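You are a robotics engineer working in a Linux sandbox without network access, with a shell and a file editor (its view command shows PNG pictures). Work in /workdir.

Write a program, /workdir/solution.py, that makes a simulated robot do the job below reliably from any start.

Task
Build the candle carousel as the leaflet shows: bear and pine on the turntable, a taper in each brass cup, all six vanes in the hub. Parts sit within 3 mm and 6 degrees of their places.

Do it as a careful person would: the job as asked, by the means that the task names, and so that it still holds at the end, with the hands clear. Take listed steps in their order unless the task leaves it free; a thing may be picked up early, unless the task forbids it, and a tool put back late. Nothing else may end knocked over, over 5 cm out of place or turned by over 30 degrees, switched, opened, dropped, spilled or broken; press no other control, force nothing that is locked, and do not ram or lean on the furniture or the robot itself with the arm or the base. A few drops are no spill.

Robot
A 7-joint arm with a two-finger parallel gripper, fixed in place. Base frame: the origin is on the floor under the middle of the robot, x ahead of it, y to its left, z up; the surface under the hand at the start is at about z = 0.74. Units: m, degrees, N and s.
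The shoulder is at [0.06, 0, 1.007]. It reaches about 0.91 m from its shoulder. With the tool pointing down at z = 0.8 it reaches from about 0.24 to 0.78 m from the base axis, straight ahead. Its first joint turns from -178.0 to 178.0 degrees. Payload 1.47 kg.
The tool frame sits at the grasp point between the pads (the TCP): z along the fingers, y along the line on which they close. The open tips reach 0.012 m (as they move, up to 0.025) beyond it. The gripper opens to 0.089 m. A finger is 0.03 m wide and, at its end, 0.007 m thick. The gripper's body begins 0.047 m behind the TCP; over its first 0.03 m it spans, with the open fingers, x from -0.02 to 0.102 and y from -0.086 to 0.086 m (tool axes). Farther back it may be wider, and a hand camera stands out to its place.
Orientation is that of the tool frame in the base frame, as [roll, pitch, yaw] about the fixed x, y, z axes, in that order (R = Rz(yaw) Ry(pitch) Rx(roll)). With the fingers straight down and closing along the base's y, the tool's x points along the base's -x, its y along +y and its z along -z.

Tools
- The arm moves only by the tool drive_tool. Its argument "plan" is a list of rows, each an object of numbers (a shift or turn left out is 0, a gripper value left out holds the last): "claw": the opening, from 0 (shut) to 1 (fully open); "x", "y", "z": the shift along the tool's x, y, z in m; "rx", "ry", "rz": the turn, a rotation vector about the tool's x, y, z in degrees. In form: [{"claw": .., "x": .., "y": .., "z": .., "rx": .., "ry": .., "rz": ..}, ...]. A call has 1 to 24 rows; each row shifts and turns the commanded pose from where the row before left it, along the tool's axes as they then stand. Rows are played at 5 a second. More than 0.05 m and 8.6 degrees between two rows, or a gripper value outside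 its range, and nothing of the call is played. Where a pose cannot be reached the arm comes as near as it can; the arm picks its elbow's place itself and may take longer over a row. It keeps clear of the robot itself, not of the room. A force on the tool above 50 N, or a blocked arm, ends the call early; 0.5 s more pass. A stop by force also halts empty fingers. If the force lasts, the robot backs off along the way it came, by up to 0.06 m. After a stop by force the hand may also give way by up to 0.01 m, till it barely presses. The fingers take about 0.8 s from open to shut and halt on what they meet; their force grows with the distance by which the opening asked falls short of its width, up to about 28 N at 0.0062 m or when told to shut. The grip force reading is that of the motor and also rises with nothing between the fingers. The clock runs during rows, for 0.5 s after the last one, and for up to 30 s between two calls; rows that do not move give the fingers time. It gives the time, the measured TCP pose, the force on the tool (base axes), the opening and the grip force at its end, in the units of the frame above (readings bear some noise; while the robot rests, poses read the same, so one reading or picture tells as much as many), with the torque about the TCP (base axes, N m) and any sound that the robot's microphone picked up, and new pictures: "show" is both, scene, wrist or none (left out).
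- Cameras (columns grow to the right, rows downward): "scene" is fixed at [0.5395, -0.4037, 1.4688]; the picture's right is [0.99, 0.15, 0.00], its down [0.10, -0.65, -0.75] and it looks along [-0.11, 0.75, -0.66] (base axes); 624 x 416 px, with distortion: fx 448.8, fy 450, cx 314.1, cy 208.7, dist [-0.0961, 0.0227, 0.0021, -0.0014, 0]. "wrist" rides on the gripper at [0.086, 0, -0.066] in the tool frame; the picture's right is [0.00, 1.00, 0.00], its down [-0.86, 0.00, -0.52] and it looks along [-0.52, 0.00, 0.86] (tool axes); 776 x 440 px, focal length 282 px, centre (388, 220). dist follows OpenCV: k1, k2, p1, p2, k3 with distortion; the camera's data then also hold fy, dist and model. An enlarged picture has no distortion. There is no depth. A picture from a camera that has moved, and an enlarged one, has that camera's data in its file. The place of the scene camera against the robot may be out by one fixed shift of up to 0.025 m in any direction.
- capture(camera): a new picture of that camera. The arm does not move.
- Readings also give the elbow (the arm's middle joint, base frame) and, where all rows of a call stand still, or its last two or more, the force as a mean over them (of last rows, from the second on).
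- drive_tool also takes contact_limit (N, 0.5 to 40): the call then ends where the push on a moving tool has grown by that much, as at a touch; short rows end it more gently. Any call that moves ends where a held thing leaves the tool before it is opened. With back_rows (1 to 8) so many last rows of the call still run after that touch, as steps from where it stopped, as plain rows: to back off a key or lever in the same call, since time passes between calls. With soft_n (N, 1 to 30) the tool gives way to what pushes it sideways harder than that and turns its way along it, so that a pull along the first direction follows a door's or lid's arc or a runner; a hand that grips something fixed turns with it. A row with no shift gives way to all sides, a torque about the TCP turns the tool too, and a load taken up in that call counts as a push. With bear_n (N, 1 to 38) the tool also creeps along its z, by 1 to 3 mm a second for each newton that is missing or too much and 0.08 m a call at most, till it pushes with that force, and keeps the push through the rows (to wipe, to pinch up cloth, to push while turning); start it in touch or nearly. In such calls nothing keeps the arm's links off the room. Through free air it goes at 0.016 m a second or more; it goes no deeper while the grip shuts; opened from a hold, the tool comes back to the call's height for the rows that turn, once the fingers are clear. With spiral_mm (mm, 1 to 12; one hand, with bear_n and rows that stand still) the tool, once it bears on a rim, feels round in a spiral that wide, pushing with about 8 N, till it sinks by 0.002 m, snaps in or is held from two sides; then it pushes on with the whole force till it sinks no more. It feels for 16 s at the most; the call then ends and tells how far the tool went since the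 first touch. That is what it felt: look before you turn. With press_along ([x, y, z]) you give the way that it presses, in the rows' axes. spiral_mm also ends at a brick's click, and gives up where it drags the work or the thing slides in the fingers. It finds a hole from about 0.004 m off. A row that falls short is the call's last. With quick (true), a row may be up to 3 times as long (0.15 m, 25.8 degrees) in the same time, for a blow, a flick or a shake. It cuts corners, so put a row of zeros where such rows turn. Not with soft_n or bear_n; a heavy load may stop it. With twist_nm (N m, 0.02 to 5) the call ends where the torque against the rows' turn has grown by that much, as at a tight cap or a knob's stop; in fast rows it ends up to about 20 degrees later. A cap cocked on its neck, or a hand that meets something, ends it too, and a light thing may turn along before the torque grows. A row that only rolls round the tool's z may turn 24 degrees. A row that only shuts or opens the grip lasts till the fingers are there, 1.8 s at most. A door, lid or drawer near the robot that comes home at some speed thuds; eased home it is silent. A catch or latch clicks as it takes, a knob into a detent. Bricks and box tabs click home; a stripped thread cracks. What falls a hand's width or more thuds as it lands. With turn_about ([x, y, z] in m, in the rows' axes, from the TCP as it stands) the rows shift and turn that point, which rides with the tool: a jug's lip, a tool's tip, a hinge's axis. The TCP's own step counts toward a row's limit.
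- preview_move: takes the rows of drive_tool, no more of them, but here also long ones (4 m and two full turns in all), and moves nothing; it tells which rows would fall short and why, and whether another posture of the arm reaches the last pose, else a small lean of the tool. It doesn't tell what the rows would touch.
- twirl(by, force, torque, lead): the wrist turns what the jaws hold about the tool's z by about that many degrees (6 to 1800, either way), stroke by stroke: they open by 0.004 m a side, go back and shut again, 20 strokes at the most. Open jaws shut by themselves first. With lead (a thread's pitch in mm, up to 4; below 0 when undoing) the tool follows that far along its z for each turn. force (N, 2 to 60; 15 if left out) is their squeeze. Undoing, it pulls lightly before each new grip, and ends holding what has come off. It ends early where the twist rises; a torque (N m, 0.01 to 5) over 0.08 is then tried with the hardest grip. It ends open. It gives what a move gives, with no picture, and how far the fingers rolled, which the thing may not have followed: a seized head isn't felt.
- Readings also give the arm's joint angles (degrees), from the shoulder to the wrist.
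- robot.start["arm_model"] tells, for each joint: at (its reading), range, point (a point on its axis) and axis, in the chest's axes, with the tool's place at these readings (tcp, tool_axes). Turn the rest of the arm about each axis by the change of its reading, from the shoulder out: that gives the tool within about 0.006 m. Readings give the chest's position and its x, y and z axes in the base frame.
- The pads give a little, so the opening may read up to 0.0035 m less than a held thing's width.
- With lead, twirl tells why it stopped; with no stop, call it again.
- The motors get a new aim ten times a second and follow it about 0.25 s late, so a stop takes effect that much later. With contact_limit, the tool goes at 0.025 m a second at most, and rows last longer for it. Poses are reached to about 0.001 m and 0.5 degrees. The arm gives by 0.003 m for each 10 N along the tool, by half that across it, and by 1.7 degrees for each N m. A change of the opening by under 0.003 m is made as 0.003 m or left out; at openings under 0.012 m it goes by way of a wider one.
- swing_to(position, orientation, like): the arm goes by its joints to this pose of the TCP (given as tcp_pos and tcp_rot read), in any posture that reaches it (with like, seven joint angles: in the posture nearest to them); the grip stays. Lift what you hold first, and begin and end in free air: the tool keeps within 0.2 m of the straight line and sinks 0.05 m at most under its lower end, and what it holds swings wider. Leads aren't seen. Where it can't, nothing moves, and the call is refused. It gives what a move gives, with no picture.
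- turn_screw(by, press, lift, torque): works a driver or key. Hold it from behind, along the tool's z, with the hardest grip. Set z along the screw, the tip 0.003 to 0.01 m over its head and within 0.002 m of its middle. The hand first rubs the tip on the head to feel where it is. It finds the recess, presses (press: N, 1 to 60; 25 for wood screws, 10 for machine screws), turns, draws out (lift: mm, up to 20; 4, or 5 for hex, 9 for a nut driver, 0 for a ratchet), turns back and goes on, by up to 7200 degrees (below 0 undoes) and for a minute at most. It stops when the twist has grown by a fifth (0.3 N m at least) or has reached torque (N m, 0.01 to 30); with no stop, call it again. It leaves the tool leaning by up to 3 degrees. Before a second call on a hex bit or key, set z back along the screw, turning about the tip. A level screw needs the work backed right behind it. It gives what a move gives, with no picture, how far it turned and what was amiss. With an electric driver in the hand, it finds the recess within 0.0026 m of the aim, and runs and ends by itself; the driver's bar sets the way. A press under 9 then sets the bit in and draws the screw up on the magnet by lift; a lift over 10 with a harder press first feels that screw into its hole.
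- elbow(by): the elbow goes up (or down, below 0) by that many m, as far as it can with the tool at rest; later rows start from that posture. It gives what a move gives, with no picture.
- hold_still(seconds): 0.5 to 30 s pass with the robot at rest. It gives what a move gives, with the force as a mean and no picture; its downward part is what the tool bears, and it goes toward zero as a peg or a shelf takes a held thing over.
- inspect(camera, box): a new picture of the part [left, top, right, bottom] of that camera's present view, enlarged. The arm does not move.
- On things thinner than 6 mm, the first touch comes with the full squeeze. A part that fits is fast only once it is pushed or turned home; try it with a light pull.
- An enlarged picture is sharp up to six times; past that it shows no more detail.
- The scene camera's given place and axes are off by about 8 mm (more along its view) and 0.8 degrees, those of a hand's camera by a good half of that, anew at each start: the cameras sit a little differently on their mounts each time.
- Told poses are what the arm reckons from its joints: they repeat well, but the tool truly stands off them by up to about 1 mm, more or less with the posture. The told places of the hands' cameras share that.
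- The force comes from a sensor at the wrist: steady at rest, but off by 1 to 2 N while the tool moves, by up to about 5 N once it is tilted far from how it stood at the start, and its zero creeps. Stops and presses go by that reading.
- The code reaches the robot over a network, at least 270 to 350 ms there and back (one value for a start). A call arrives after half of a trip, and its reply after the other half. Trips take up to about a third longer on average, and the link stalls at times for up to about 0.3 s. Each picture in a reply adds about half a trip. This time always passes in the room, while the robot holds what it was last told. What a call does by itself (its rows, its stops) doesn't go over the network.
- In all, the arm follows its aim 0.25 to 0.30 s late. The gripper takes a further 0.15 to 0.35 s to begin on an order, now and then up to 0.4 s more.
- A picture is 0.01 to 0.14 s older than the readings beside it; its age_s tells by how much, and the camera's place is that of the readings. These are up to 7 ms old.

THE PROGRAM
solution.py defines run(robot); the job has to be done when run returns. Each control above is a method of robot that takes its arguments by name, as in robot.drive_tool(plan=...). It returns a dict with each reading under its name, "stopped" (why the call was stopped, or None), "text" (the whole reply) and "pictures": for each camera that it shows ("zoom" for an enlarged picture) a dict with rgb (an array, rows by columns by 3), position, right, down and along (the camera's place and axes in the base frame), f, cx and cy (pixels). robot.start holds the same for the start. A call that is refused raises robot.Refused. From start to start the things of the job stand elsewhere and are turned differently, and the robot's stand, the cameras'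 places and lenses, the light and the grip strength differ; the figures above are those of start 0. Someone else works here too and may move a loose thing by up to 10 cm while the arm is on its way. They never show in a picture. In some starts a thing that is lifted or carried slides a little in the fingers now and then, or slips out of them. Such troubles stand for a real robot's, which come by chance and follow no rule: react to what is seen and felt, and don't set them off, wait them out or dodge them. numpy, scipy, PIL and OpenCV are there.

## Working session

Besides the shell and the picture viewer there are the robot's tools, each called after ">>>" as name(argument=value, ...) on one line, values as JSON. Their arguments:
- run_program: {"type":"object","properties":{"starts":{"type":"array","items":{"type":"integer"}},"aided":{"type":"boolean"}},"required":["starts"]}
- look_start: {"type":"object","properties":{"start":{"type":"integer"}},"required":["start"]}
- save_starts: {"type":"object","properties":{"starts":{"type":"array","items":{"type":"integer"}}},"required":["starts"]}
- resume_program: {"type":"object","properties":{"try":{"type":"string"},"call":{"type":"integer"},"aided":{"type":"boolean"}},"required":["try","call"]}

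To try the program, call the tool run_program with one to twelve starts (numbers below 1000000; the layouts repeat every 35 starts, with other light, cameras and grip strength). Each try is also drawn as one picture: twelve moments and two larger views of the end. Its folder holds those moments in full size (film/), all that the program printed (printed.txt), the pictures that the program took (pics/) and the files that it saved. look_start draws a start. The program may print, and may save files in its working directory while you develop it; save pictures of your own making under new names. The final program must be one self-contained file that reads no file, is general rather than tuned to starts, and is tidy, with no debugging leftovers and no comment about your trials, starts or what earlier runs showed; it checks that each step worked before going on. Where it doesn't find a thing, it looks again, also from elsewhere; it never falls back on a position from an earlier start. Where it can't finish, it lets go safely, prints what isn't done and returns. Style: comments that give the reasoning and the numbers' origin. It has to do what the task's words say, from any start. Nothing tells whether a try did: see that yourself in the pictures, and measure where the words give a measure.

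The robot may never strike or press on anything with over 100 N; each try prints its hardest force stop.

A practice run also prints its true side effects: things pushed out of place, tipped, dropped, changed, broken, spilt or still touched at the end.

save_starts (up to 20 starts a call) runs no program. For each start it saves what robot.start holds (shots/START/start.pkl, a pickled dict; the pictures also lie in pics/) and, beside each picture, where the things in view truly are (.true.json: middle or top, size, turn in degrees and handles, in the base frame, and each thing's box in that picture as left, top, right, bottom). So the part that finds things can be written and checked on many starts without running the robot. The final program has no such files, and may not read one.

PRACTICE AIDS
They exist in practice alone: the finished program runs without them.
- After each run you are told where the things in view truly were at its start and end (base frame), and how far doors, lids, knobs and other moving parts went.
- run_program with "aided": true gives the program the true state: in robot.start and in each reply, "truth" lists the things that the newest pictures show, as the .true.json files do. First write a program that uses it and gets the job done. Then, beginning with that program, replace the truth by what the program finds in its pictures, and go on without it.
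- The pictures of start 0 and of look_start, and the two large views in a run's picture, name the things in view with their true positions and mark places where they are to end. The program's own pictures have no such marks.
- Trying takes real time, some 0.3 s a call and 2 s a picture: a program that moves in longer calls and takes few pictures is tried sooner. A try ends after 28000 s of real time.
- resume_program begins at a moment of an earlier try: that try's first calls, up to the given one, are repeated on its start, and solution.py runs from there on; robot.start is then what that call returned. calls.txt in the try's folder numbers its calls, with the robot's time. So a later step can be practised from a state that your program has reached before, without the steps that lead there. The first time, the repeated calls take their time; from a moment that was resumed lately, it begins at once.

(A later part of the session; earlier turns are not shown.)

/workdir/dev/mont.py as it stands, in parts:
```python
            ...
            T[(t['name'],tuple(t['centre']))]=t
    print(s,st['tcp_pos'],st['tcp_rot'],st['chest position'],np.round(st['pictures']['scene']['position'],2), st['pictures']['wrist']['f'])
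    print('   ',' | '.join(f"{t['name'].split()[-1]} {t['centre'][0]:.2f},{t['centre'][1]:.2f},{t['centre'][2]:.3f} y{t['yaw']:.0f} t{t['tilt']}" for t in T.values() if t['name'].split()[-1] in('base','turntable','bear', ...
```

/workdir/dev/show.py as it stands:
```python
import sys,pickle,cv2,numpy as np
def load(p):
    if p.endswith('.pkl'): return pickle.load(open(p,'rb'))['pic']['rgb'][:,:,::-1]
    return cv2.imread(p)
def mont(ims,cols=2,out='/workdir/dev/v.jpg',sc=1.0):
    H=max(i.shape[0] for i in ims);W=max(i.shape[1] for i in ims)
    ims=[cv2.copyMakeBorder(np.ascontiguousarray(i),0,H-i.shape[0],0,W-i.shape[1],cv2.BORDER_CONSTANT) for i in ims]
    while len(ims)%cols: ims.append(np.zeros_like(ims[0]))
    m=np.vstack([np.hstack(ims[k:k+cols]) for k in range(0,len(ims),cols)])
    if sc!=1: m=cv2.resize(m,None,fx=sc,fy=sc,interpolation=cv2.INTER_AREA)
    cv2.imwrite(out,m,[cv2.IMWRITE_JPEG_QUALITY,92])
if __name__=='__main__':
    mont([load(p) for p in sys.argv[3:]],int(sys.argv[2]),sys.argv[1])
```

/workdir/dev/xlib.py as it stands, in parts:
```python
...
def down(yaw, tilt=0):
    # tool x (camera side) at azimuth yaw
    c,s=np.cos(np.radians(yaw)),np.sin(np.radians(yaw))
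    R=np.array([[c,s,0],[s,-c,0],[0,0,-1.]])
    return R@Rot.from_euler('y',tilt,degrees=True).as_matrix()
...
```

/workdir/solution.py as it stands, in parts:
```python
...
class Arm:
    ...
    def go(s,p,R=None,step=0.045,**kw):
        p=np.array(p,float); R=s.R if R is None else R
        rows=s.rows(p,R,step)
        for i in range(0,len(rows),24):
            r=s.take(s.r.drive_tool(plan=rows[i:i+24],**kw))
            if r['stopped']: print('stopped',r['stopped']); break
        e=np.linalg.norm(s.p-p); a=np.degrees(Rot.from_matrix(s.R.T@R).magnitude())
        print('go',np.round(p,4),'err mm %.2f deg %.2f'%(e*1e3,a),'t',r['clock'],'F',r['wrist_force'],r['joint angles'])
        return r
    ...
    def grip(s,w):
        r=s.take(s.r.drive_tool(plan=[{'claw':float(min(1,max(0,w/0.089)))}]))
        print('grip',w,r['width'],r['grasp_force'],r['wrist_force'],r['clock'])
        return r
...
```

```bash
cd /workdir && R=runs/006_start0; head -20 $R/printed.txt | cut -c1-170; python3 dev/show.py dev/v.jpg 2 $R/lf{0,1,2,3}.pkl;  python3 dev/show.py dev/v2.jpg 3 $R/g{0,1,2}.pkl; python3 - <<'EOF'
import json,pickle,numpy as np
for s in (0,35,70,5,40):
    st=pickle.load(open(f'shots/{s}/start.pkl','rb'))
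    print(s,st['tcp_pos'],st['pictures']['scene']['position'],st['pictures']['wrist']['f'],[(t['centre'],t['yaw']) for t in json.load(open(f'shots/{s}/pics/000_scene.true.json'))['things'] if t['name'] in('carousel base','vane hub','fretwork bear')])
EOF
```

```text
go [0.36 0.33 1.03] err mm 0.20 deg 0.24 t 2.5 F [0.0, 0.1, 0.0] [67.3, -6.8, -18.6, 113.7, -2.2, 72.7, -100.7]
{'x': 0} 1 3.5 [0.36, 0.3299, 1.0302] [179.8, 0.1, 150.2] [0.0, 0.0, 0.0] 0.0888 0.1 [67.3, -6.9, -18.5, 113.7, -2.3, 72.6, -100.6]
{'x': 0} 1 4.6 [0.36, 0.3299, 1.0302] [179.8, 0.1, 150.2] [0.0, 0.0, 0.0] 0.0888 0.1 [67.3, -6.9, -18.5, 113.7, -2.3, 72.6, -100.6]
{'x': 0} 4 6.2 [0.36, 0.3298, 1.0302] [179.8, 0.1, 150.2] [0.0, -0.1, 0.1] 0.0888 0.0 [67.3, -6.9, -18.5, 113.7, -2.3, 72.6, -100.6]
{'x': 0.0003} 1 7.3 [0.36, 0.3298, 1.0302] [179.8, 0.1, 150.2] [-0.1, -0.1, 0.0] 0.0888 0.1 [67.3, -6.9, -18.5, 113.7, -2.3, 72.6, -100.6]
{'x': 0.0003} 1 8.3 [0.3598, 0.3309, 1.0302] [179.8, 0.1, 150.2] [0.0, 0.1, -0.1] 0.0888 0.1 [67.3, -6.7, -18.5, 113.6, -2.3, 72.6, -100.5]
{'x': 0.0003} 1 9.3 [0.3588, 0.3308, 1.0298] [179.8, 0.1, 150.2] [-0.1, 0.0, 0.0] 0.0888 0.2 [67.4, -6.9, -18.4, 113.7, -2.3, 72.6, -100.4]
{'x': 0.0003} 1 10.4 [0.3589, 0.3307, 1.0298] [179.8, 0.1, 150.2] [-0.1, 0.0, 0.0] 0.0888 0.1 [67.4, -6.9, -18.4, 113.7, -2.3, 72.6, -100.4]
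{'x': -0.0003} 1 11.6 [0.3589, 0.3307, 1.0298] [179.8, 0.1, 150.2] [-0.1, 0.0, 0.0] 0.0888 0.0 [67.4, -6.9, -18.4, 113.7, -2.3, 72.6, -100.4]
{'x': -0.0003} 1 12.6 [0.3589, 0.3307, 1.0298] [179.8, 0.1, 150.2] [-0.1, 0.0, 0.0] 0.0888 0.0 [67.4, -6.9, -18.4, 113.7, -2.3, 72.6, -100.4]
{'x': -0.0003} 1 13.6 [0.3601, 0.3304, 1.0302] [179.8, 0.1, 150.2] [-0.1, -0.1, 0.0] 0.0888 0.1 [67.3, -6.8, -18.5, 113.6, -2.3, 72.6, -100.6]
{'x': -0.0003} 1 14.7 [0.3601, 0.3301, 1.0302] [179.8, 0.1, 150.2] [0.0, 0.0, 0.1] 0.0888 0.1 [67.3, -6.9, -18.5, 113.7, -2.3, 72.6, -100.6]
{'y': 0.001} 1 15.7 [0.3609, 0.3312, 1.0302] [179.8, 0.1, 150.2] [0.0, -0.3, -0.1] 0.0888 0.1 [67.3, -6.6, -18.5, 113.4, -2.2, 72.6, -100.6]
{'y': 0.001} 1 16.8 [0.3605, 0.3321, 1.0302] [179.8, 0.1, 150.2] [-0.2, -0.3, 0.0] 0.0888 0.1 [67.3, -6.4, -18.4, 113.3, -2.2, 72.6, -100.6]
{'z': 0.001} 1 17.9 [0.3606, 0.3322, 1.0289] [179.8, 0.1, 150.2] [-0.1, 0.0, 0.1] 0.0888 0.2 [67.3, -6.4, -18.4, 113.4, -2.2, 72.5, -100.6]
{'z': 0.001} 1 18.9 [0.3608, 0.3322, 1.0282] [179.8, 0.1, 150.2] [0.0, -0.1, 0.1] 0.0888 0.0 [67.3, -6.4, -18.4, 113.6, -2.1, 72.3, -100.6]
{'z': -0.001} 1 19.9 [0.3607, 0.3323, 1.0292] [179.8, 0.1, 150.2] [-0.2, -0.1, -0.1] 0.0888 0.0 [67.3, -6.4, -18.4, 113.4, -2.2, 72.5, -100.6]
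{'z': -0.001} 1 20.9 [0.3606, 0.3323, 1.0301] [179.8, 0.1, 150.2] [-0.1, -0.1, 0.0] 0.0888 0.1 [67.3, -6.4, -18.4, 113.3, -2.2, 72.6, -100.6]
{'rz': 0.3} 1 21.9 [0.3606, 0.3324, 1.0302] [179.8, 0.1, 149.7] [-0.2, -0.2, 0.1] 0.0888 0.0 [67.2, -6.4, -18.3, 113.3, -2.1, 72.6, -100.1]
{'rz': 0.3} 1 23.0 [0.3606, 0.3323, 1.0302] [179.8, 0.1, 149.7] [-0.1, -0.2, 0.1] 0.0888 0.1 [67.2, -6.4, -18.3, 113.3, -2.1, 72.6, -100.1]
0 [0.0348, 0.4911, 1.0136] [ 0.5395 -0.4037  1.4688] 281.8 [([0.341, 0.336, 0.779], -38.0), ([0.301, 0.696, 0.762], -132.0), ([0.561, 0.213, 0.749], 51.0)]
35 [0.4324, -0.0001, 0.999] [ 0.6361 -0.2302  1.618 ] 281.8 [([0.341, 0.336, 0.779], -38.0), ([0.301, 0.696, 0.762], -132.0), ([0.561, 0.213, 0.749], 51.0)]
70 [0.2641, 0.3161, 1.0192] [ 0.7263 -0.7273  1.5387] 281.8 [([0.341, 0.336, 0.779], -38.0), ([0.301, 0.696, 0.762], -132.0), ([0.561, 0.213, 0.749], 51.0)]
5 [0.2216, 0.3281, 1.0273] [ 0.5899 -0.2818  1.7034] 281.8 [([0.513, 0.307, 0.779], -46.0), ([0.287, 0.623, 0.762], -38.0), ([0.923, -0.015, 0.749], -125.0)]
40 [0.4427, 0.1346, 1.0346] [-0.5293  0.7529  1.5776] 281.8 [([0.513, 0.307, 0.779], -46.0), ([0.287, 0.623, 0.762], -38.0), ([0.923, -0.015, 0.749], -125.0)]
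```

View /workdir/dev/v.jpg

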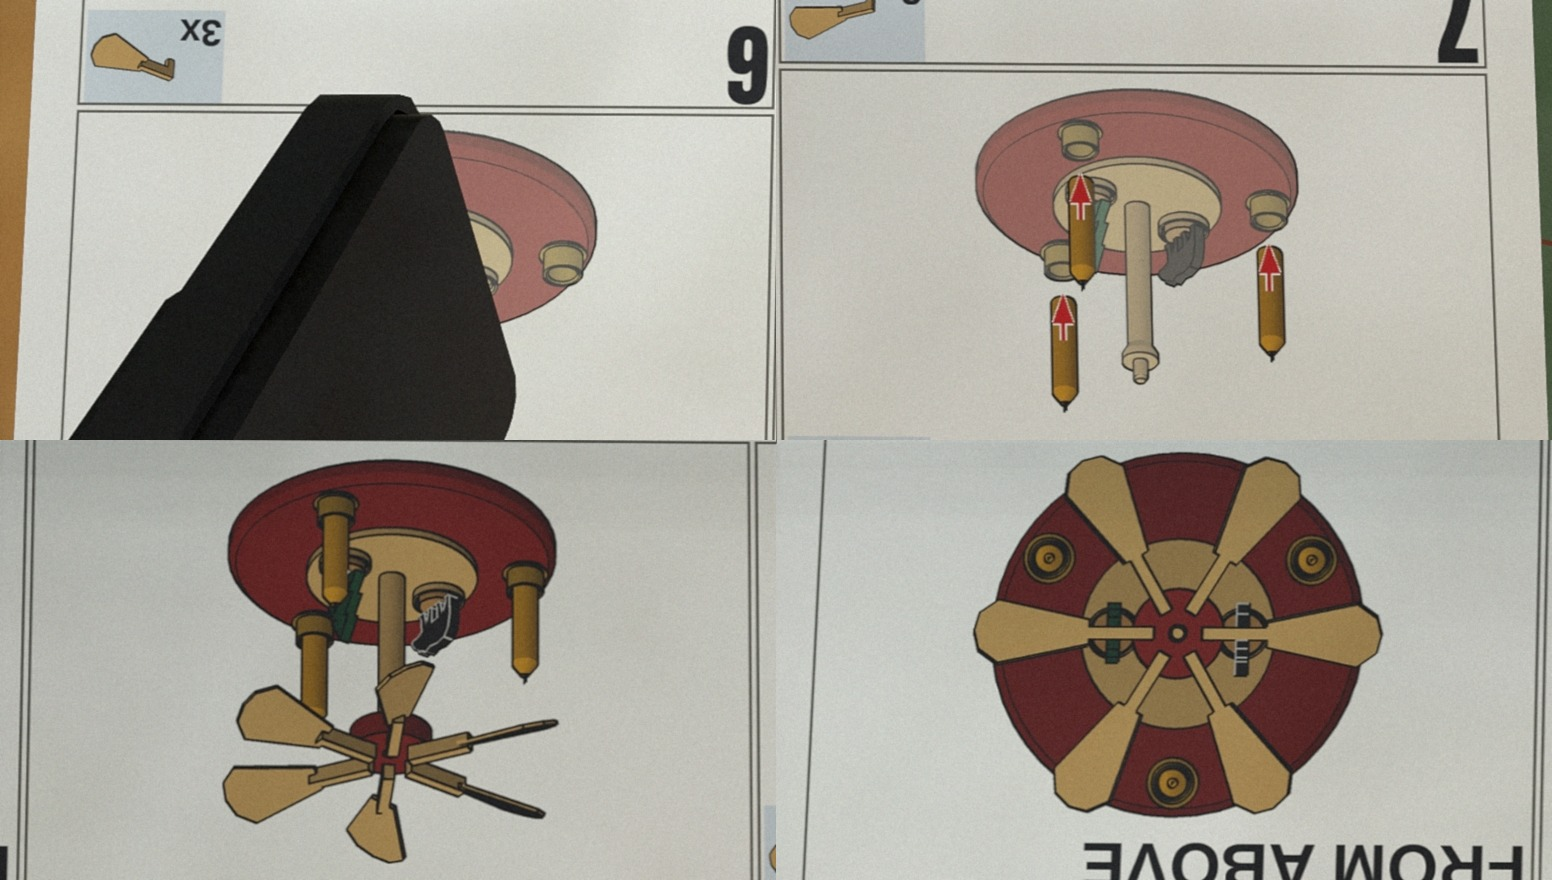

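View /workdir/dev/v2.jpg

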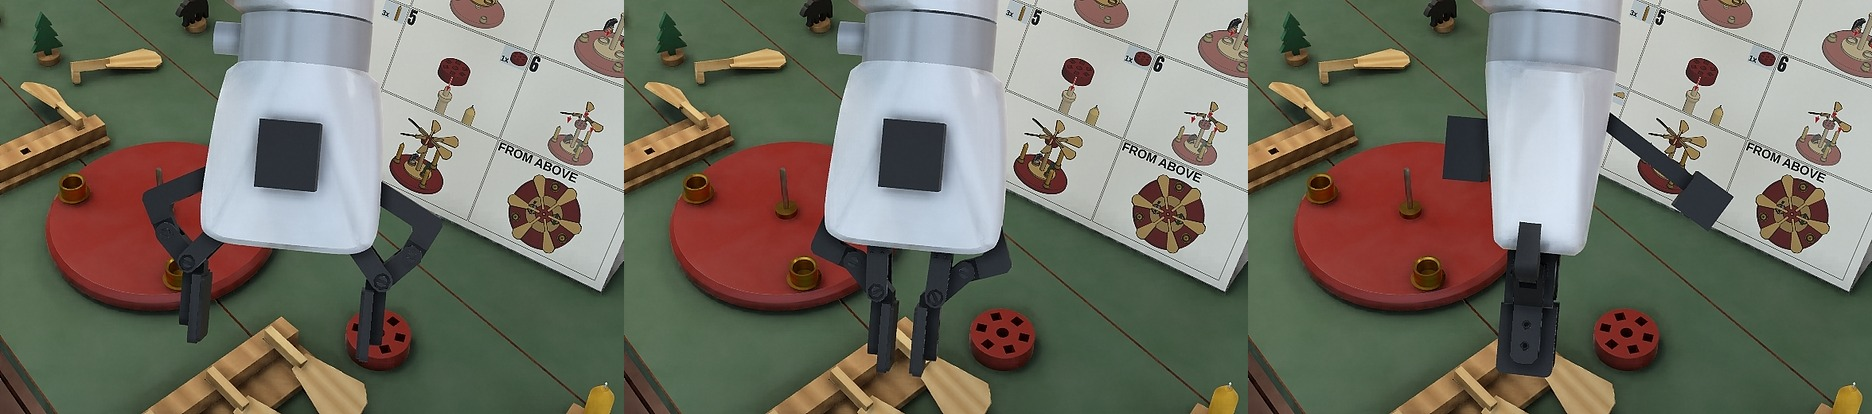

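```bash
cd /workdir
python3 - <<'EOF'
import pickle,numpy as np
from scipy.spatial.transform import Rotation as Rot
for s in range(8):
    st=pickle.load(open(f'shots/{s}/start.pkl','rb')); c=st['pictures']['wrist']
    R=Rot.from_euler('xyz',st['tcp_rot'],degrees=True).as_matrix()
    print(s,np.round(R.T@(c['position']-st['tcp_pos']),4),np.round(R.T@c['right'],4),np.round(R.T@c['along'],4))
    m=st['arm_model']
    if s<2: print(m)
import glob
for p in sorted(glob.glob('runs/005_start0/v*.pkl')):
    st=pickle.load(open(p,'rb')); c=st['pic']
    R=Rot.from_euler('xyz',st['tcp_rot'],degrees=True).as_matrix()
    print(np.round(R.T@(c['position']-st['tcp_pos']),4),np.round(R.T@c['right'],4),np.round(R.T@c['along'],4),c['f'],c['cx'],c['cy'])
EOF
```

```text
0 [ 0.0869  0.0008 -0.0662] [1.8e-03 1.0e+00 3.0e-04] [-5.166e-01  7.000e-04  8.562e-01]
{'at': [92.24, 2.82, 0.71, 105.92, -0.06, 71.29, -87.04], 'range': [[-175.0, 175.0], [-116.0, 118.0], [-175.0, 175.0], [-3.0, 181.0], [-175.0, 175.0], [-95.0, 178.0], [-175.0, 175.0]], 'point': [[0.06, 0.0, 0.0], [0.06, 0.0, 0.0], [0.0594, 0.0144, 0.2926], [0.0567, 0.0668, 0.2901], [0.0387, 0.4155, 0.2534], [0.0387, 0.4155, 0.2534], [0.0348, 0.4914, 0.1564]], 'axis': [[0.0, 0.0, 1.0], [-0.9992, -0.0391, 0.0], [-0.0019, 0.0491, 0.9988], [-0.9987, -0.0515, 0.0006], [-0.049, 0.9457, -0.3212], [-0.9987, -0.0519, -0.0004], [0.0004, -0.0005, -1.0]], 'slides': [False, False, False, False, False, False, False], 'tcp': [0.0349, 0.4913, 0.0066], 'tool_axes': [[-1.0, -0.0002, -0.0004], [-0.0002, 1.0, -0.0005], [0.0004, -0.0005, -1.0]]}
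1 [ 0.0862 -0.0001 -0.0665] [-0.0015  1.     -0.    ] [-5.176e-01 -8.000e-04  8.556e-01]
{'at': [48.46, 3.02, 1.01, 93.78, -0.09, 83.23, -130.47], 'range': [[-175.0, 175.0], [-116.0, 118.0], [-175.0, 175.0], [-3.0, 181.0], [-175.0, 175.0], [-95.0, 178.0], [-175.0, 175.0]], 'point': [[0.06, 0.0, 0.0], [0.06, 0.0, 0.0], [0.0703, 0.0116, 0.2926], [0.1043, 0.0514, 0.2898], [0.3313, 0.3169, 0.3262], [0.3313, 0.3169, 0.3262], [0.3807, 0.3746, 0.2291]], 'axis': [[0.0, 0.0, 1.0], [-0.7485, 0.6631, 0.0], [0.035, 0.0395, 0.9986], [-0.7601, 0.6498, 0.0009], [0.6451, 0.7548, -0.1185], [-0.7602, 0.6496, -0.0006], [0.0, -0.0009, -1.0]], 'slides': [False, False, False, False, False, False, False], 'tcp': [0.3807, 0.3744, 0.0793], 'tool_axes': [[-1.0, 0.0008, 0.0], [0.0008, 1.0, -0.0009], [0.0, -0.0009, -1.0]]}
2 [ 0.087   0.0005 -0.0665] [ 1.4e-03  1.0e+00 -7.0e-04] [-0.5165  0.0012  0.8563]
3 [ 0.0858  0.0003 -0.0662] [ 0.0014  1.     -0.0013] [-0.5162  0.0019  0.8564]
4 [ 0.0872 -0.0002 -0.0661] [ 9.e-04  1.e+00 -9.e-04] [-0.5156  0.0013  0.8569]
5 [ 0.0866 -0.0007 -0.0665] [1.e-03 1.e+00 3.e-04] [-5.172e-01  3.000e-04  8.558e-01]
6 [ 0.0865 -0.0004 -0.0663] [ 6.e-04  1.e+00 -1.e-04] [-5.179e-01  5.000e-04  8.554e-01]
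7 [ 0.0862  0.0005 -0.0662] [1.9e-03 1.0e+00 9.0e-04] [-5.168e-01  1.000e-04  8.561e-01]Traceback (most recent call last):
  File "<stdin>", line 12, in <module>
KeyError: 'tcp_rot'
```

```bash
mkdir -p /workdir/src && cd /workdir && cat > dev/kin0.py <<'EOF'
import numpy as np, cv2, pickle, json, time
from scipy.spatial.transform import Rotation
def turn(v): return Rotation.from_rotvec(v).as_matrix()
def pose(R=np.eye(3), p=(0,0,0)):
    T=np.eye(4); T[:3,:3]=R; T[:3,3]=p; return T
def rot(axis,deg): return pose(turn(np.eye(3)['xyz'.index(axis)]*np.radians(deg)))
def shift(x=0,y=0,z=0): return pose(p=(x,y,z))
inv=np.linalg.inv
class Kin:
    def __init__(s,start):
        m=start['arm_model']; c=np.array(start['chest position'])
        s.at=np.radians(m['at']); s.pt=np.array(m['point'])+c; s.ax=np.array(m['axis']); s.ax/=np.linalg.norm(s.ax,axis=1)[:,None]
        s.tool=pose(Rotation.from_matrix(np.array(m['tool_axes']).T).as_matrix(),np.array(m['tcp'])+c)
        s.lim=np.radians(m['range'])
        s.K=np.array([np.cross(np.eye(3),a) for a in s.ax]); s.K2=s.K@s.K
    def fk(s,q):
        n=len(q); R=np.tile(np.eye(3),(n,1,1)); t=np.zeros((n,3)); P=np.zeros((n,7,3)); A=np.zeros((n,7,3))
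        for j in range(7):
            P[:,j]=R@s.pt[j]+t; A[:,j]=R@s.ax[j]
            d=(q[:,j]-s.at[j])[:,None,None]
            R=R@(np.eye(3)+np.sin(d)*s.K[j]+(1-np.cos(d))*s.K2[j]); t=P[:,j]-R@s.pt[j]
        T=np.tile(np.eye(4),(n,1,1)); T[:,:3,:3]=R@s.tool[:3,:3]; T[:,:3,3]=R@s.tool[:3,3]+t
        return T,P,A
    def ik(s,T,q3=0,seed=None):
        T=np.array(T).reshape(-1,4,4); n=len(T)
        if seed is None:
            w=T[:,:3,3]-0.25*T[:,:3,2]; az=np.arctan2(w[:,1],w[:,0]-s.pt[0,0])
            q=np.tile(np.radians([0,25,q3,85,0,60,0.]),(n,1)); q[:,0]=az
            F=s.fk(q)[0]; M=np.swapaxes(F[:,:3,:3],1,2)@T[:,:3,:3]
            q[:,6]=np.arctan2(M[:,1,0]-M[:,0,1],M[:,0,0]+M[:,1,1])
        else: q=np.array(seed,float).reshape(-1,7)*np.ones((n,1))
        for it in range(40):
            F,P,A=s.fk(q)
            e=np.c_[T[:,:3,3]-F[:,:3,3],0.2*Rotation.from_matrix(T[:,:3,:3]@np.swapaxes(F[:,:3,:3],1,2)).as_rotvec()]
            if np.abs(e).max()<1e-4: break
            J=np.concatenate([np.cross(A,F[:,None,:3,3]-P),0.2*A],2); J[:,2]=0
            d=np.linalg.solve(J@np.swapaxes(J,1,2)+1e-4*np.eye(7),(J@e[...,None]))[...,0]
            q+=d/np.maximum(1,np.abs(d).max(1)/0.4)[:,None]
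            q[:,3]=np.maximum(q[:,3],np.radians(24))
        if seed is None: q[:,6]=(q[:,6]+np.pi)%(2*np.pi)-np.pi
        ok=(np.linalg.norm(e,axis=1)<1e-3)&(q>s.lim[:,0]+0.1).all(1)&(q<s.lim[:,1]-0.1).all(1)
        return q,ok
MOUNT=pose(np.array([[0,1,0],[-0.856,0,-0.517],[-0.517,0,0.856]]).T,(0.0865,0,-0.0663))
MOUNT[:3,:3]=Rotation.from_matrix(MOUNT[:3,:3]).as_matrix()
def told(r): return pose(Rotation.from_euler('xyz',r['tcp_rot'],degrees=True).as_matrix(),r['tcp_pos'])
def down(yaw,tilt=0): return (rot('z',yaw)@rot('x',180)@rot('y',tilt))[:3,:3]
class Arm:
    def __init__(s,robot):
        s.r=robot; s.k=Kin(robot.start); s.take(robot.start); s.cmd=s.T.copy(); s.shots=[]
    def take(s,r):
        s.last=r; s.T=told(r); s.q=np.radians(r['joint angles']); return r
    def play(s,Ts,**kw):
        rows=[];c=s.cmd
        for T in Ts:
            d=inv(c)@T; w=np.degrees(Rotation.from_matrix(d[:3,:3]).as_rotvec())
            rows.append(dict(zip(('x','y','z','rx','ry','rz'),map(float,np.r_[d[:3,3],w])))); c=T
        for i in range(0,len(rows),24):
            r=s.take(s.r.drive_tool(plan=rows[i:i+24],**kw))
            if r['stopped']: print('stopped',r['stopped'],r['text'][:300]); s.cmd=s.T.copy(); return r
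        s.cmd=c; d=inv(c)@s.T
        e=np.linalg.norm(d[:3,3]); a=np.degrees(Rotation.from_matrix(d[:3,:3]).magnitude())
        print('go',np.round(c[:3,3],4),'err',np.round(s.T[:3,3]-c[:3,3],4)*1e3,'deg %.2f'%a,'t',r['clock'],'F',r['wrist_force'],r['joint angles'])
        if e>0.004: s.cmd=s.T.copy()
        return r
    def line(s,T,step=0.04,hold=0,**kw):
        w=Rotation.from_matrix(s.cmd[:3,:3].T@T[:3,:3]).as_rotvec(); d=T[:3,3]-s.cmd[:3,3]
        n=int(max(1,np.ceil(np.linalg.norm(d)/step),np.ceil(np.degrees(np.linalg.norm(w))/8)))
        return s.play([pose(s.cmd[:3,:3]@turn(w*t),s.cmd[:3,3]+d*t) for t in np.arange(1,n+1)/n]+[T]*hold,**kw)
    def swing(s,T,q3s=(0,40,-40,70,-70)):
        for q3 in q3s:
            q,ok=s.k.ik(T,q3)
            if ok[0]: break
        else: print('no ik',T[:3,3]); return None
        try: r=s.take(s.r.swing_to(position=T[:3,3].tolist(),orientation=Rotation.from_matrix(T[:3,:3]).as_euler('xyz',degrees=True).tolist(),like=np.degrees(q[0]).tolist()))
        except s.r.Refused as e:
            print('refused',e); return None
        s.cmd=T.copy(); print('swing',np.round(T[:3,3],4),np.round(s.T[:3,3]-T[:3,3],4)*1e3,np.round(np.degrees(q[0])),r['joint angles'],r['clock']); return r
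    def grip(s,w,hold=0):
        r=s.take(s.r.drive_tool(plan=[{'claw':float(min(1,max(0,w/0.089)))}]+[{'x':0}]*hold))
        print('grip',w,r['width'],r['grasp_force'],r['wrist_force'],r['clock']); return r
    def view(s,target,dist,yaw,tilt):
        R=down(yaw,tilt); return pose(R,np.array(target)-R@MOUNT[:3,2]*dist-R@MOUNT[:3,3])
    def shot(s,name,pt=None,half=None,cam='wrist'):
        if pt is None: r=s.r.capture(camera=cam)
        else:
            if cam=='wrist': C=s.T@MOUNT; f,cx,cy=282,388,220
            else:
                c=s.r.start['pictures']['scene']; C=pose(np.array([c['right'],c['down'],c['along']]).T,c['position']); f,cx,cy=c['f'],312,208
            q=(inv(C)@np.r_[pt,1])[:3]; u=cx+f*q[0]/q[2]; v=cy+f*q[1]/q[2]; h=max(cy/6,f*half/q[2]); w=h*cx/cy
            r=s.r.inspect(camera=cam,box=[int(x) for x in (max(0,u-w),max(0,v-h),min(2*cx,u+w),min(2*cy,v+h))])
        d=dict(pic=list(r['pictures'].values())[0],T=s.T.copy(),q=s.q.copy(),width=s.last['width'],truth=r.get('truth'))
        pickle.dump(d,open(name+'.pkl','wb')); return r
def things(robot,n,r=None): return [t for t in (r or robot.start)['truth'] if n in t['name']]
EOF
cat > dev/e4.py <<'EOF'
def run(robot):
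    a=Arm(robot)
    a.line(shift(z=1.08-a.T[2,3])@a.cmd)
    for i,az in enumerate((100,65,30,-5,-40)):
        c=np.array([0.06+0.53*np.cos(np.radians(az)),0.53*np.sin(np.radians(az)),0.74])
        if a.swing(a.view(c,0.44,az,31)): a.shot('survey%d'%i)
    jobs=[('base',things(robot,'base')[0]['centre'],0.26,0.125),('turntable',things(robot,'turntable')[0]['centre'],0.24,0.085),
      ('pine',things(robot,'pine')[0]['centre'],0.2,0.04),('bear',things(robot,'bear')[0]['centre'],0.2,0.032),('hub',things(robot,'hub')[0]['centre'],0.19,0.032),
      ('taper',things(robot,'taper')[0]['centre'],0.21,0.055),('vl',[0.229,0.596,0.747],0.2,0.058),('vl2',[0.05,0.469,0.747],0.2,0.058),('vh',[0.466,0.105,0.763],0.2,0.07)]
    for nm,c,d,half in jobs:
        az=np.degrees(np.arctan2(c[1],c[0]))
        for k,(dy,tilt) in enumerate([(0,31),(-150,-25),(-90,-25),(-30,-15),(30,-15),(90,-25),(150,-25)]):
            if nm in('vl2','vh') and k in (1,4): continue
            if nm=='base' and k in (3,4): tilt=10
            T=a.view(c,d,az+dy,tilt)
            H=T.copy(); H[2,3]=max(T[2,3]+0.01,0.97)
            if not a.k.ik(T)[1][0]: print('skip',nm,k); continue
            if not a.swing(H): continue
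            a.line(T,hold=2)
            a.shot(nm+'_%d'%k,c,half)
            if nm=='base' and k in (0,2,5):
                a.shot('pin_%d'%k,np.array(c)+[0,0,0.01],0.035)
                yaw=np.radians(things(robot,'base')[0]['yaw']-90)
                a.shot('cup_%d'%k,np.array([c[0]+0.098*np.cos(yaw),c[1]+0.098*np.sin(yaw),0.765]),0.03)
            a.line(H)
EOF
cat dev/kin0.py dev/e4.py > solution.py
```

```text
(no output)
```

>>> run_program(starts=[0], aided=true)

```text
start 0: the program ran to its end; ended at 333 s after 201 calls; force stops 0; side effects: none; picture: runs/008_start0/film.png
truly, at the start (base frame, m): carousel base middle [0.341, 0.336, 0.779], turned -38.0 degrees; carousel turntable middle [-0.003, 0.664, 0.815], turned 71.0 degrees; fretwork bear middle [0.301, 0.696, 0.762], turned -132.0 degrees; fretwork pine middle [0.142, 0.605, 0.774], turned 31.0 degrees; beeswax taper middle [0.675, 0.023, 0.788], turned -30.0 degrees; beeswax taper middle [0.702, 0.071, 0.788], turned -30.0 degrees; beeswax taper middle [0.73, 0.119, 0.788], turned -30.0 degrees; vane hub middle [0.561, 0.213, 0.749], turned 51.0 degrees; carousel vane middle [0.05, 0.469, 0.747], turned -83.0 degrees; carousel vane middle [0.229, 0.596, 0.747], turned 32.0 degrees; carousel vane middle [0.188, 0.49, 0.763], turned 136.0 degrees; carousel vane middle [0.424, 0.055, 0.763], turned -40.0 degrees; carousel vane middle [0.466, 0.105, 0.763], turned -40.0 degrees; carousel vane middle [0.508, 0.155, 0.763], turned -40.0 degrees; vane holder middle [0.17, 0.416, 0.752], turned 136.0 degrees
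truly, at the end (base frame, m): carousel base middle [0.341, 0.336, 0.779], turned -38.0 degrees; carousel turntable middle [-0.003, 0.664, 0.815], turned 71.0 degrees; fretwork bear middle [0.301, 0.696, 0.762], turned -132.0 degrees; beeswax taper middle [0.675, 0.023, 0.788], turned -30.0 degrees; beeswax taper middle [0.702, 0.071, 0.788], turned -30.0 degrees; beeswax taper middle [0.73, 0.119, 0.788], turned -30.0 degrees; vane hub middle [0.561, 0.213, 0.749], turned 51.0 degrees; carousel vane middle [0.05, 0.469, 0.747], turned -83.0 degrees; carousel vane middle [0.424, 0.055, 0.763], turned -40.0 degrees; carousel vane middle [0.466, 0.105, 0.763], turned -40.0 degrees; carousel vane middle [0.508, 0.155, 0.763], turned -40.0 degrees; vane holder middle [0.436, 0.13, 0.752], turned -40.0 degrees; candle block middle [0.702, 0.071, 0.751], turned 60.0 degrees; vane holder middle [0.17, 0.416, 0.752], turned 136.0 degrees; carousel leaflet middle [0.627, 0.488, 0.873], turned -29.0 degrees
 115.2, -27.8, 59.1, -48.9]
go [-0.0093  0.4753  0.97  ] err [0.2 0.6 0.1] deg 0.13 t 294.7 F [-0.4, 0.6, -0.3] [103.5, 9.6, 5.7, 105.8, -24.0, 77.2, -56.8]
swing [0.0149 0.4208 0.97  ] [ 0.3 -0.3 -1.1] [ 103.  -20.    0.  142.  -28.   44. -113.] [104.0, -19.5, -0.6, 142.3, -27.7, 43.9, -112.7] 296.9
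go [0.0149 0.4208 0.8349] err [ 0.  -0.4 -0.6] deg 0.20 t 298.9 F [0.4, 0.4, 0.0] [96.0, -2.0, 2.8, 148.7, -49.6, 22.8, -90.5]
go [0.0149 0.4208 0.97  ] err [-0.5 -0.9 -0.5] deg 0.20 t 300.9 F [0.4, 0.7, -0.1] [102.7, -19.7, 0.7, 142.3, -26.9, 43.9, -113.1]
swing [0.4274 0.0963 0.97  ] [-0.1 -0.4 -0.7] [ 15. -38.   0. 162.  -3.  25.   4.] [15.0, -38.1, -0.2, 162.4, -2.9, 24.6, 4.4] 304.3
go [0.4274 0.0963 0.8616] err [-0.5  0.1 -0.8] deg 0.10 t 306.3 F [-0.2, 0.7, -0.4] [10.8, -17.7, 3.3, 170.3, -4.7, -3.6, 6.3]
go [0.4274 0.0963 0.97  ] err [-0.6  0.4 -0.1] deg 0.10 t 308.2 F [-0.2, 0.6, -0.2] [15.2, -38.2, -0.2, 162.2, -2.9, 25.0, 4.5]
swing [0.4791 0.0468 0.97  ] [-0.3 -0.2 -0.6] [ -6.  -4.   0. 122.  25.  72.  62.] [0.5, -3.8, -6.3, 122.1, 24.7, 71.8, 61.8] 310.3
go [0.4791 0.0468 0.8509] err [-0.4 -0.  -0.6] deg 0.14 t 312.1 F [0.7, 0.0, 0.4] [1.0, 6.6, -5.4, 130.7, 30.5, 54.8, 52.3]
go [0.4791 0.0468 0.97  ] err [-0.1 -0.3 -0.4] deg 0.11 t 314.2 F [0.5, 0.1, 0.5] [0.4, -3.8, -6.1, 122.1, 24.6, 71.6, 61.6]
swing [0.5075 0.0921 0.97  ] [ 0.4  0.2 -0.7] [  8.   8.   0. 105.   7.  81.  24.] [7.2, 8.6, 1.2, 104.5, 6.2, 80.8, 24.0] 316.1
go [0.5075 0.0921 0.8599] err [-0.2 -0.1 -0.3] deg 0.12 t 318.0 F [0.3, -0.3, 0.7] [7.3, 15.2, 1.4, 114.6, 6.8, 63.9, 22.4]
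go [0.5075 0.0921 0.97  ] err [-0.1  0.3  0.4] deg 0.16 t 319.9 F [0.5, -0.2, 0.5] [7.1, 8.2, 1.4, 104.9, 6.3, 80.4, 24.1]
swing [0.4529 0.1632 0.97  ] [ 0.1  0.2 -0.6] [ 34.  -2.   0. 120. -24.  74. -59.] [18.9, -2.1, 15.4, 120.0, -23.7, 73.0, -59.6] 322.5
go [0.4529 0.1632 0.8509] err [-0.5 -0.2 -0.7] deg 0.14 t 324.4 F [-0.9, 0.1, 0.2] [18.6, 8.1, 14.8, 128.7, -30.6, 56.9, -49.4]
go [0.4529 0.1632 0.97  ] err [0.  0.5 0.2] deg 0.26 t 326.4 F [-0.7, 0.1, 0.2] [18.6, -2.2, 15.7, 120.0, -23.5, 73.1, -59.5]
swing [0.4091 0.1227 0.97  ] [ 0.2  0.2 -0.6] [  27.  -33.    0.  153.  -25.   44. -120.] [28.8, -32.4, -1.5, 152.4, -26.1, 44.8, -119.1] 328.6
go [0.4091 0.1227 0.8509] err [-0.3  0.4 -1.1] deg 0.00 t 330.4 F [-0.3, 0.7, 0.0] [18.6, -15.7, 3.3, 160.6, -44.6, 21.1, -100.7]
go [0.4091 0.1227 0.97  ] err [-0.3  0.5 -0.5] deg 0.00 t 332.5 F [-0.3, 0.6, -0.3] [27.4, -32.6, -0.2, 152.7, -25.2, 44.3, -119.7]
```

```bash
cd /workdir; R=runs/008_start0; grep -E "^(skip|no ik|refused|stopped)" $R/printed.txt; python3 - <<'EOF'
import pickle,glob,numpy as np
from scipy.spatial.transform import Rotation as Rot
L=[]
for p in sorted(glob.glob('runs/008_start0/*.pkl')):
    d=pickle.load(open(p,'rb')); c=d['pic']; T=d['T']
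    C=np.eye(4); C[:3,:3]=np.array([c['right'],c['down'],c['along']]).T; C[:3,3]=c['position']
    M=np.linalg.inv(T)@C
    L.append(np.r_[M[:3,3]*1e3,Rot.from_matrix(M[:3,:3]).as_euler('xyz',degrees=True)])
L=np.array(L); print(len(L),L.mean(0).round(2),L.std(0).round(3))
EOF
python3 dev/show.py dev/v.jpg 2 $R/survey?.pkl
```

```text
skip turntable 3
skip turntable 4
skip turntable 5
no ik [0.17176384 0.63668547 0.97      ]
no ik [0.1294415  0.64661897 0.97      ]
skip bear 2
skip bear 3
skip bear 4
skip bear 5
skip taper 3
skip taper 4
no ik [0.26279313 0.62334738 0.97      ]
skip vl 4
57 [ 86.44  -0.13 -66.3  -31.14   0.    89.95] [0.422 0.491 0.224 0.05  0.056 0.04 ]
```

View /workdir/dev/v.jpg

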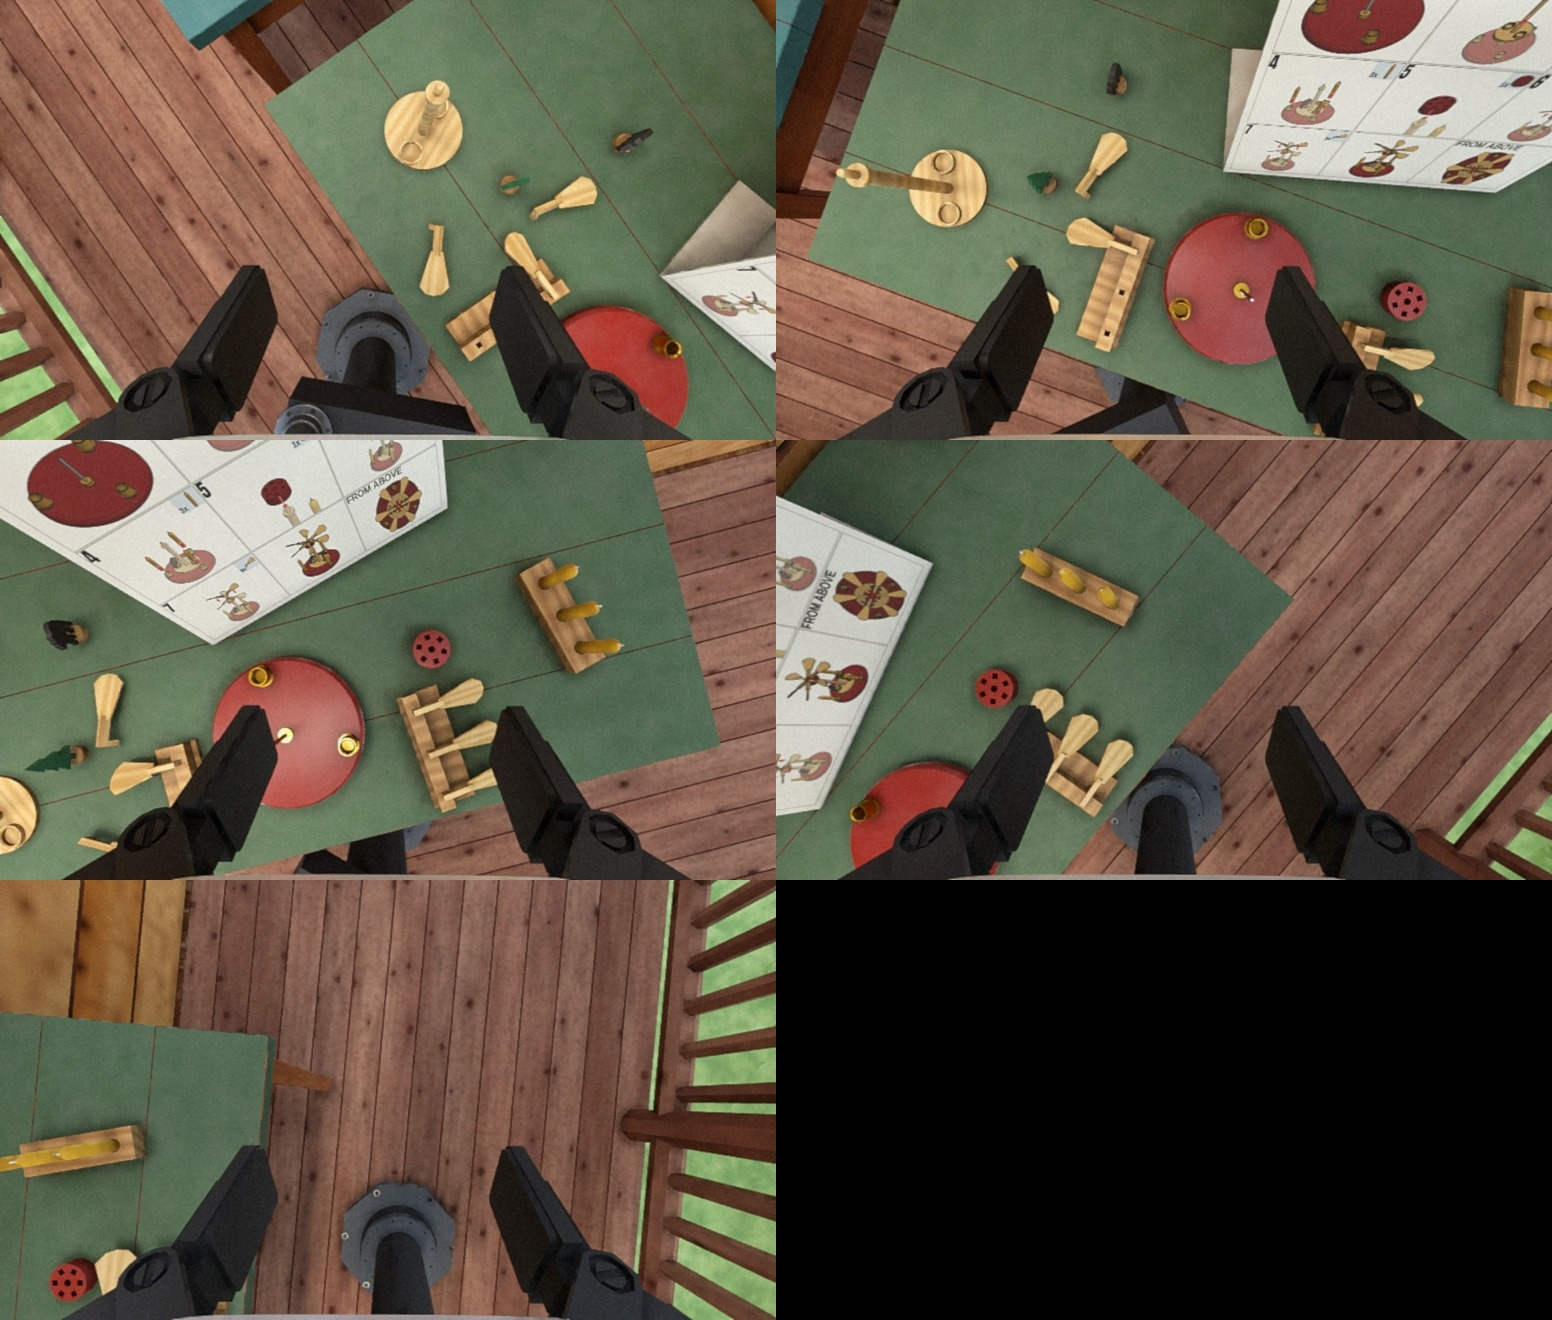

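```bash
cd /workdir && R=runs/008_start0; python3 - <<'EOF'
import sys; sys.path.insert(0,'dev')
from show import *
import glob
R='runs/008_start0/'
L=['turntable_1','turntable_2','pine_1','pine_2','pine_5','bear_0','bear_1','bear_6','taper_2','pin_2','cup_2','cup_5']
mont([load(R+n+'.pkl')[:,168:608] for n in L],4)
EOF
```

```text
(no output)
```

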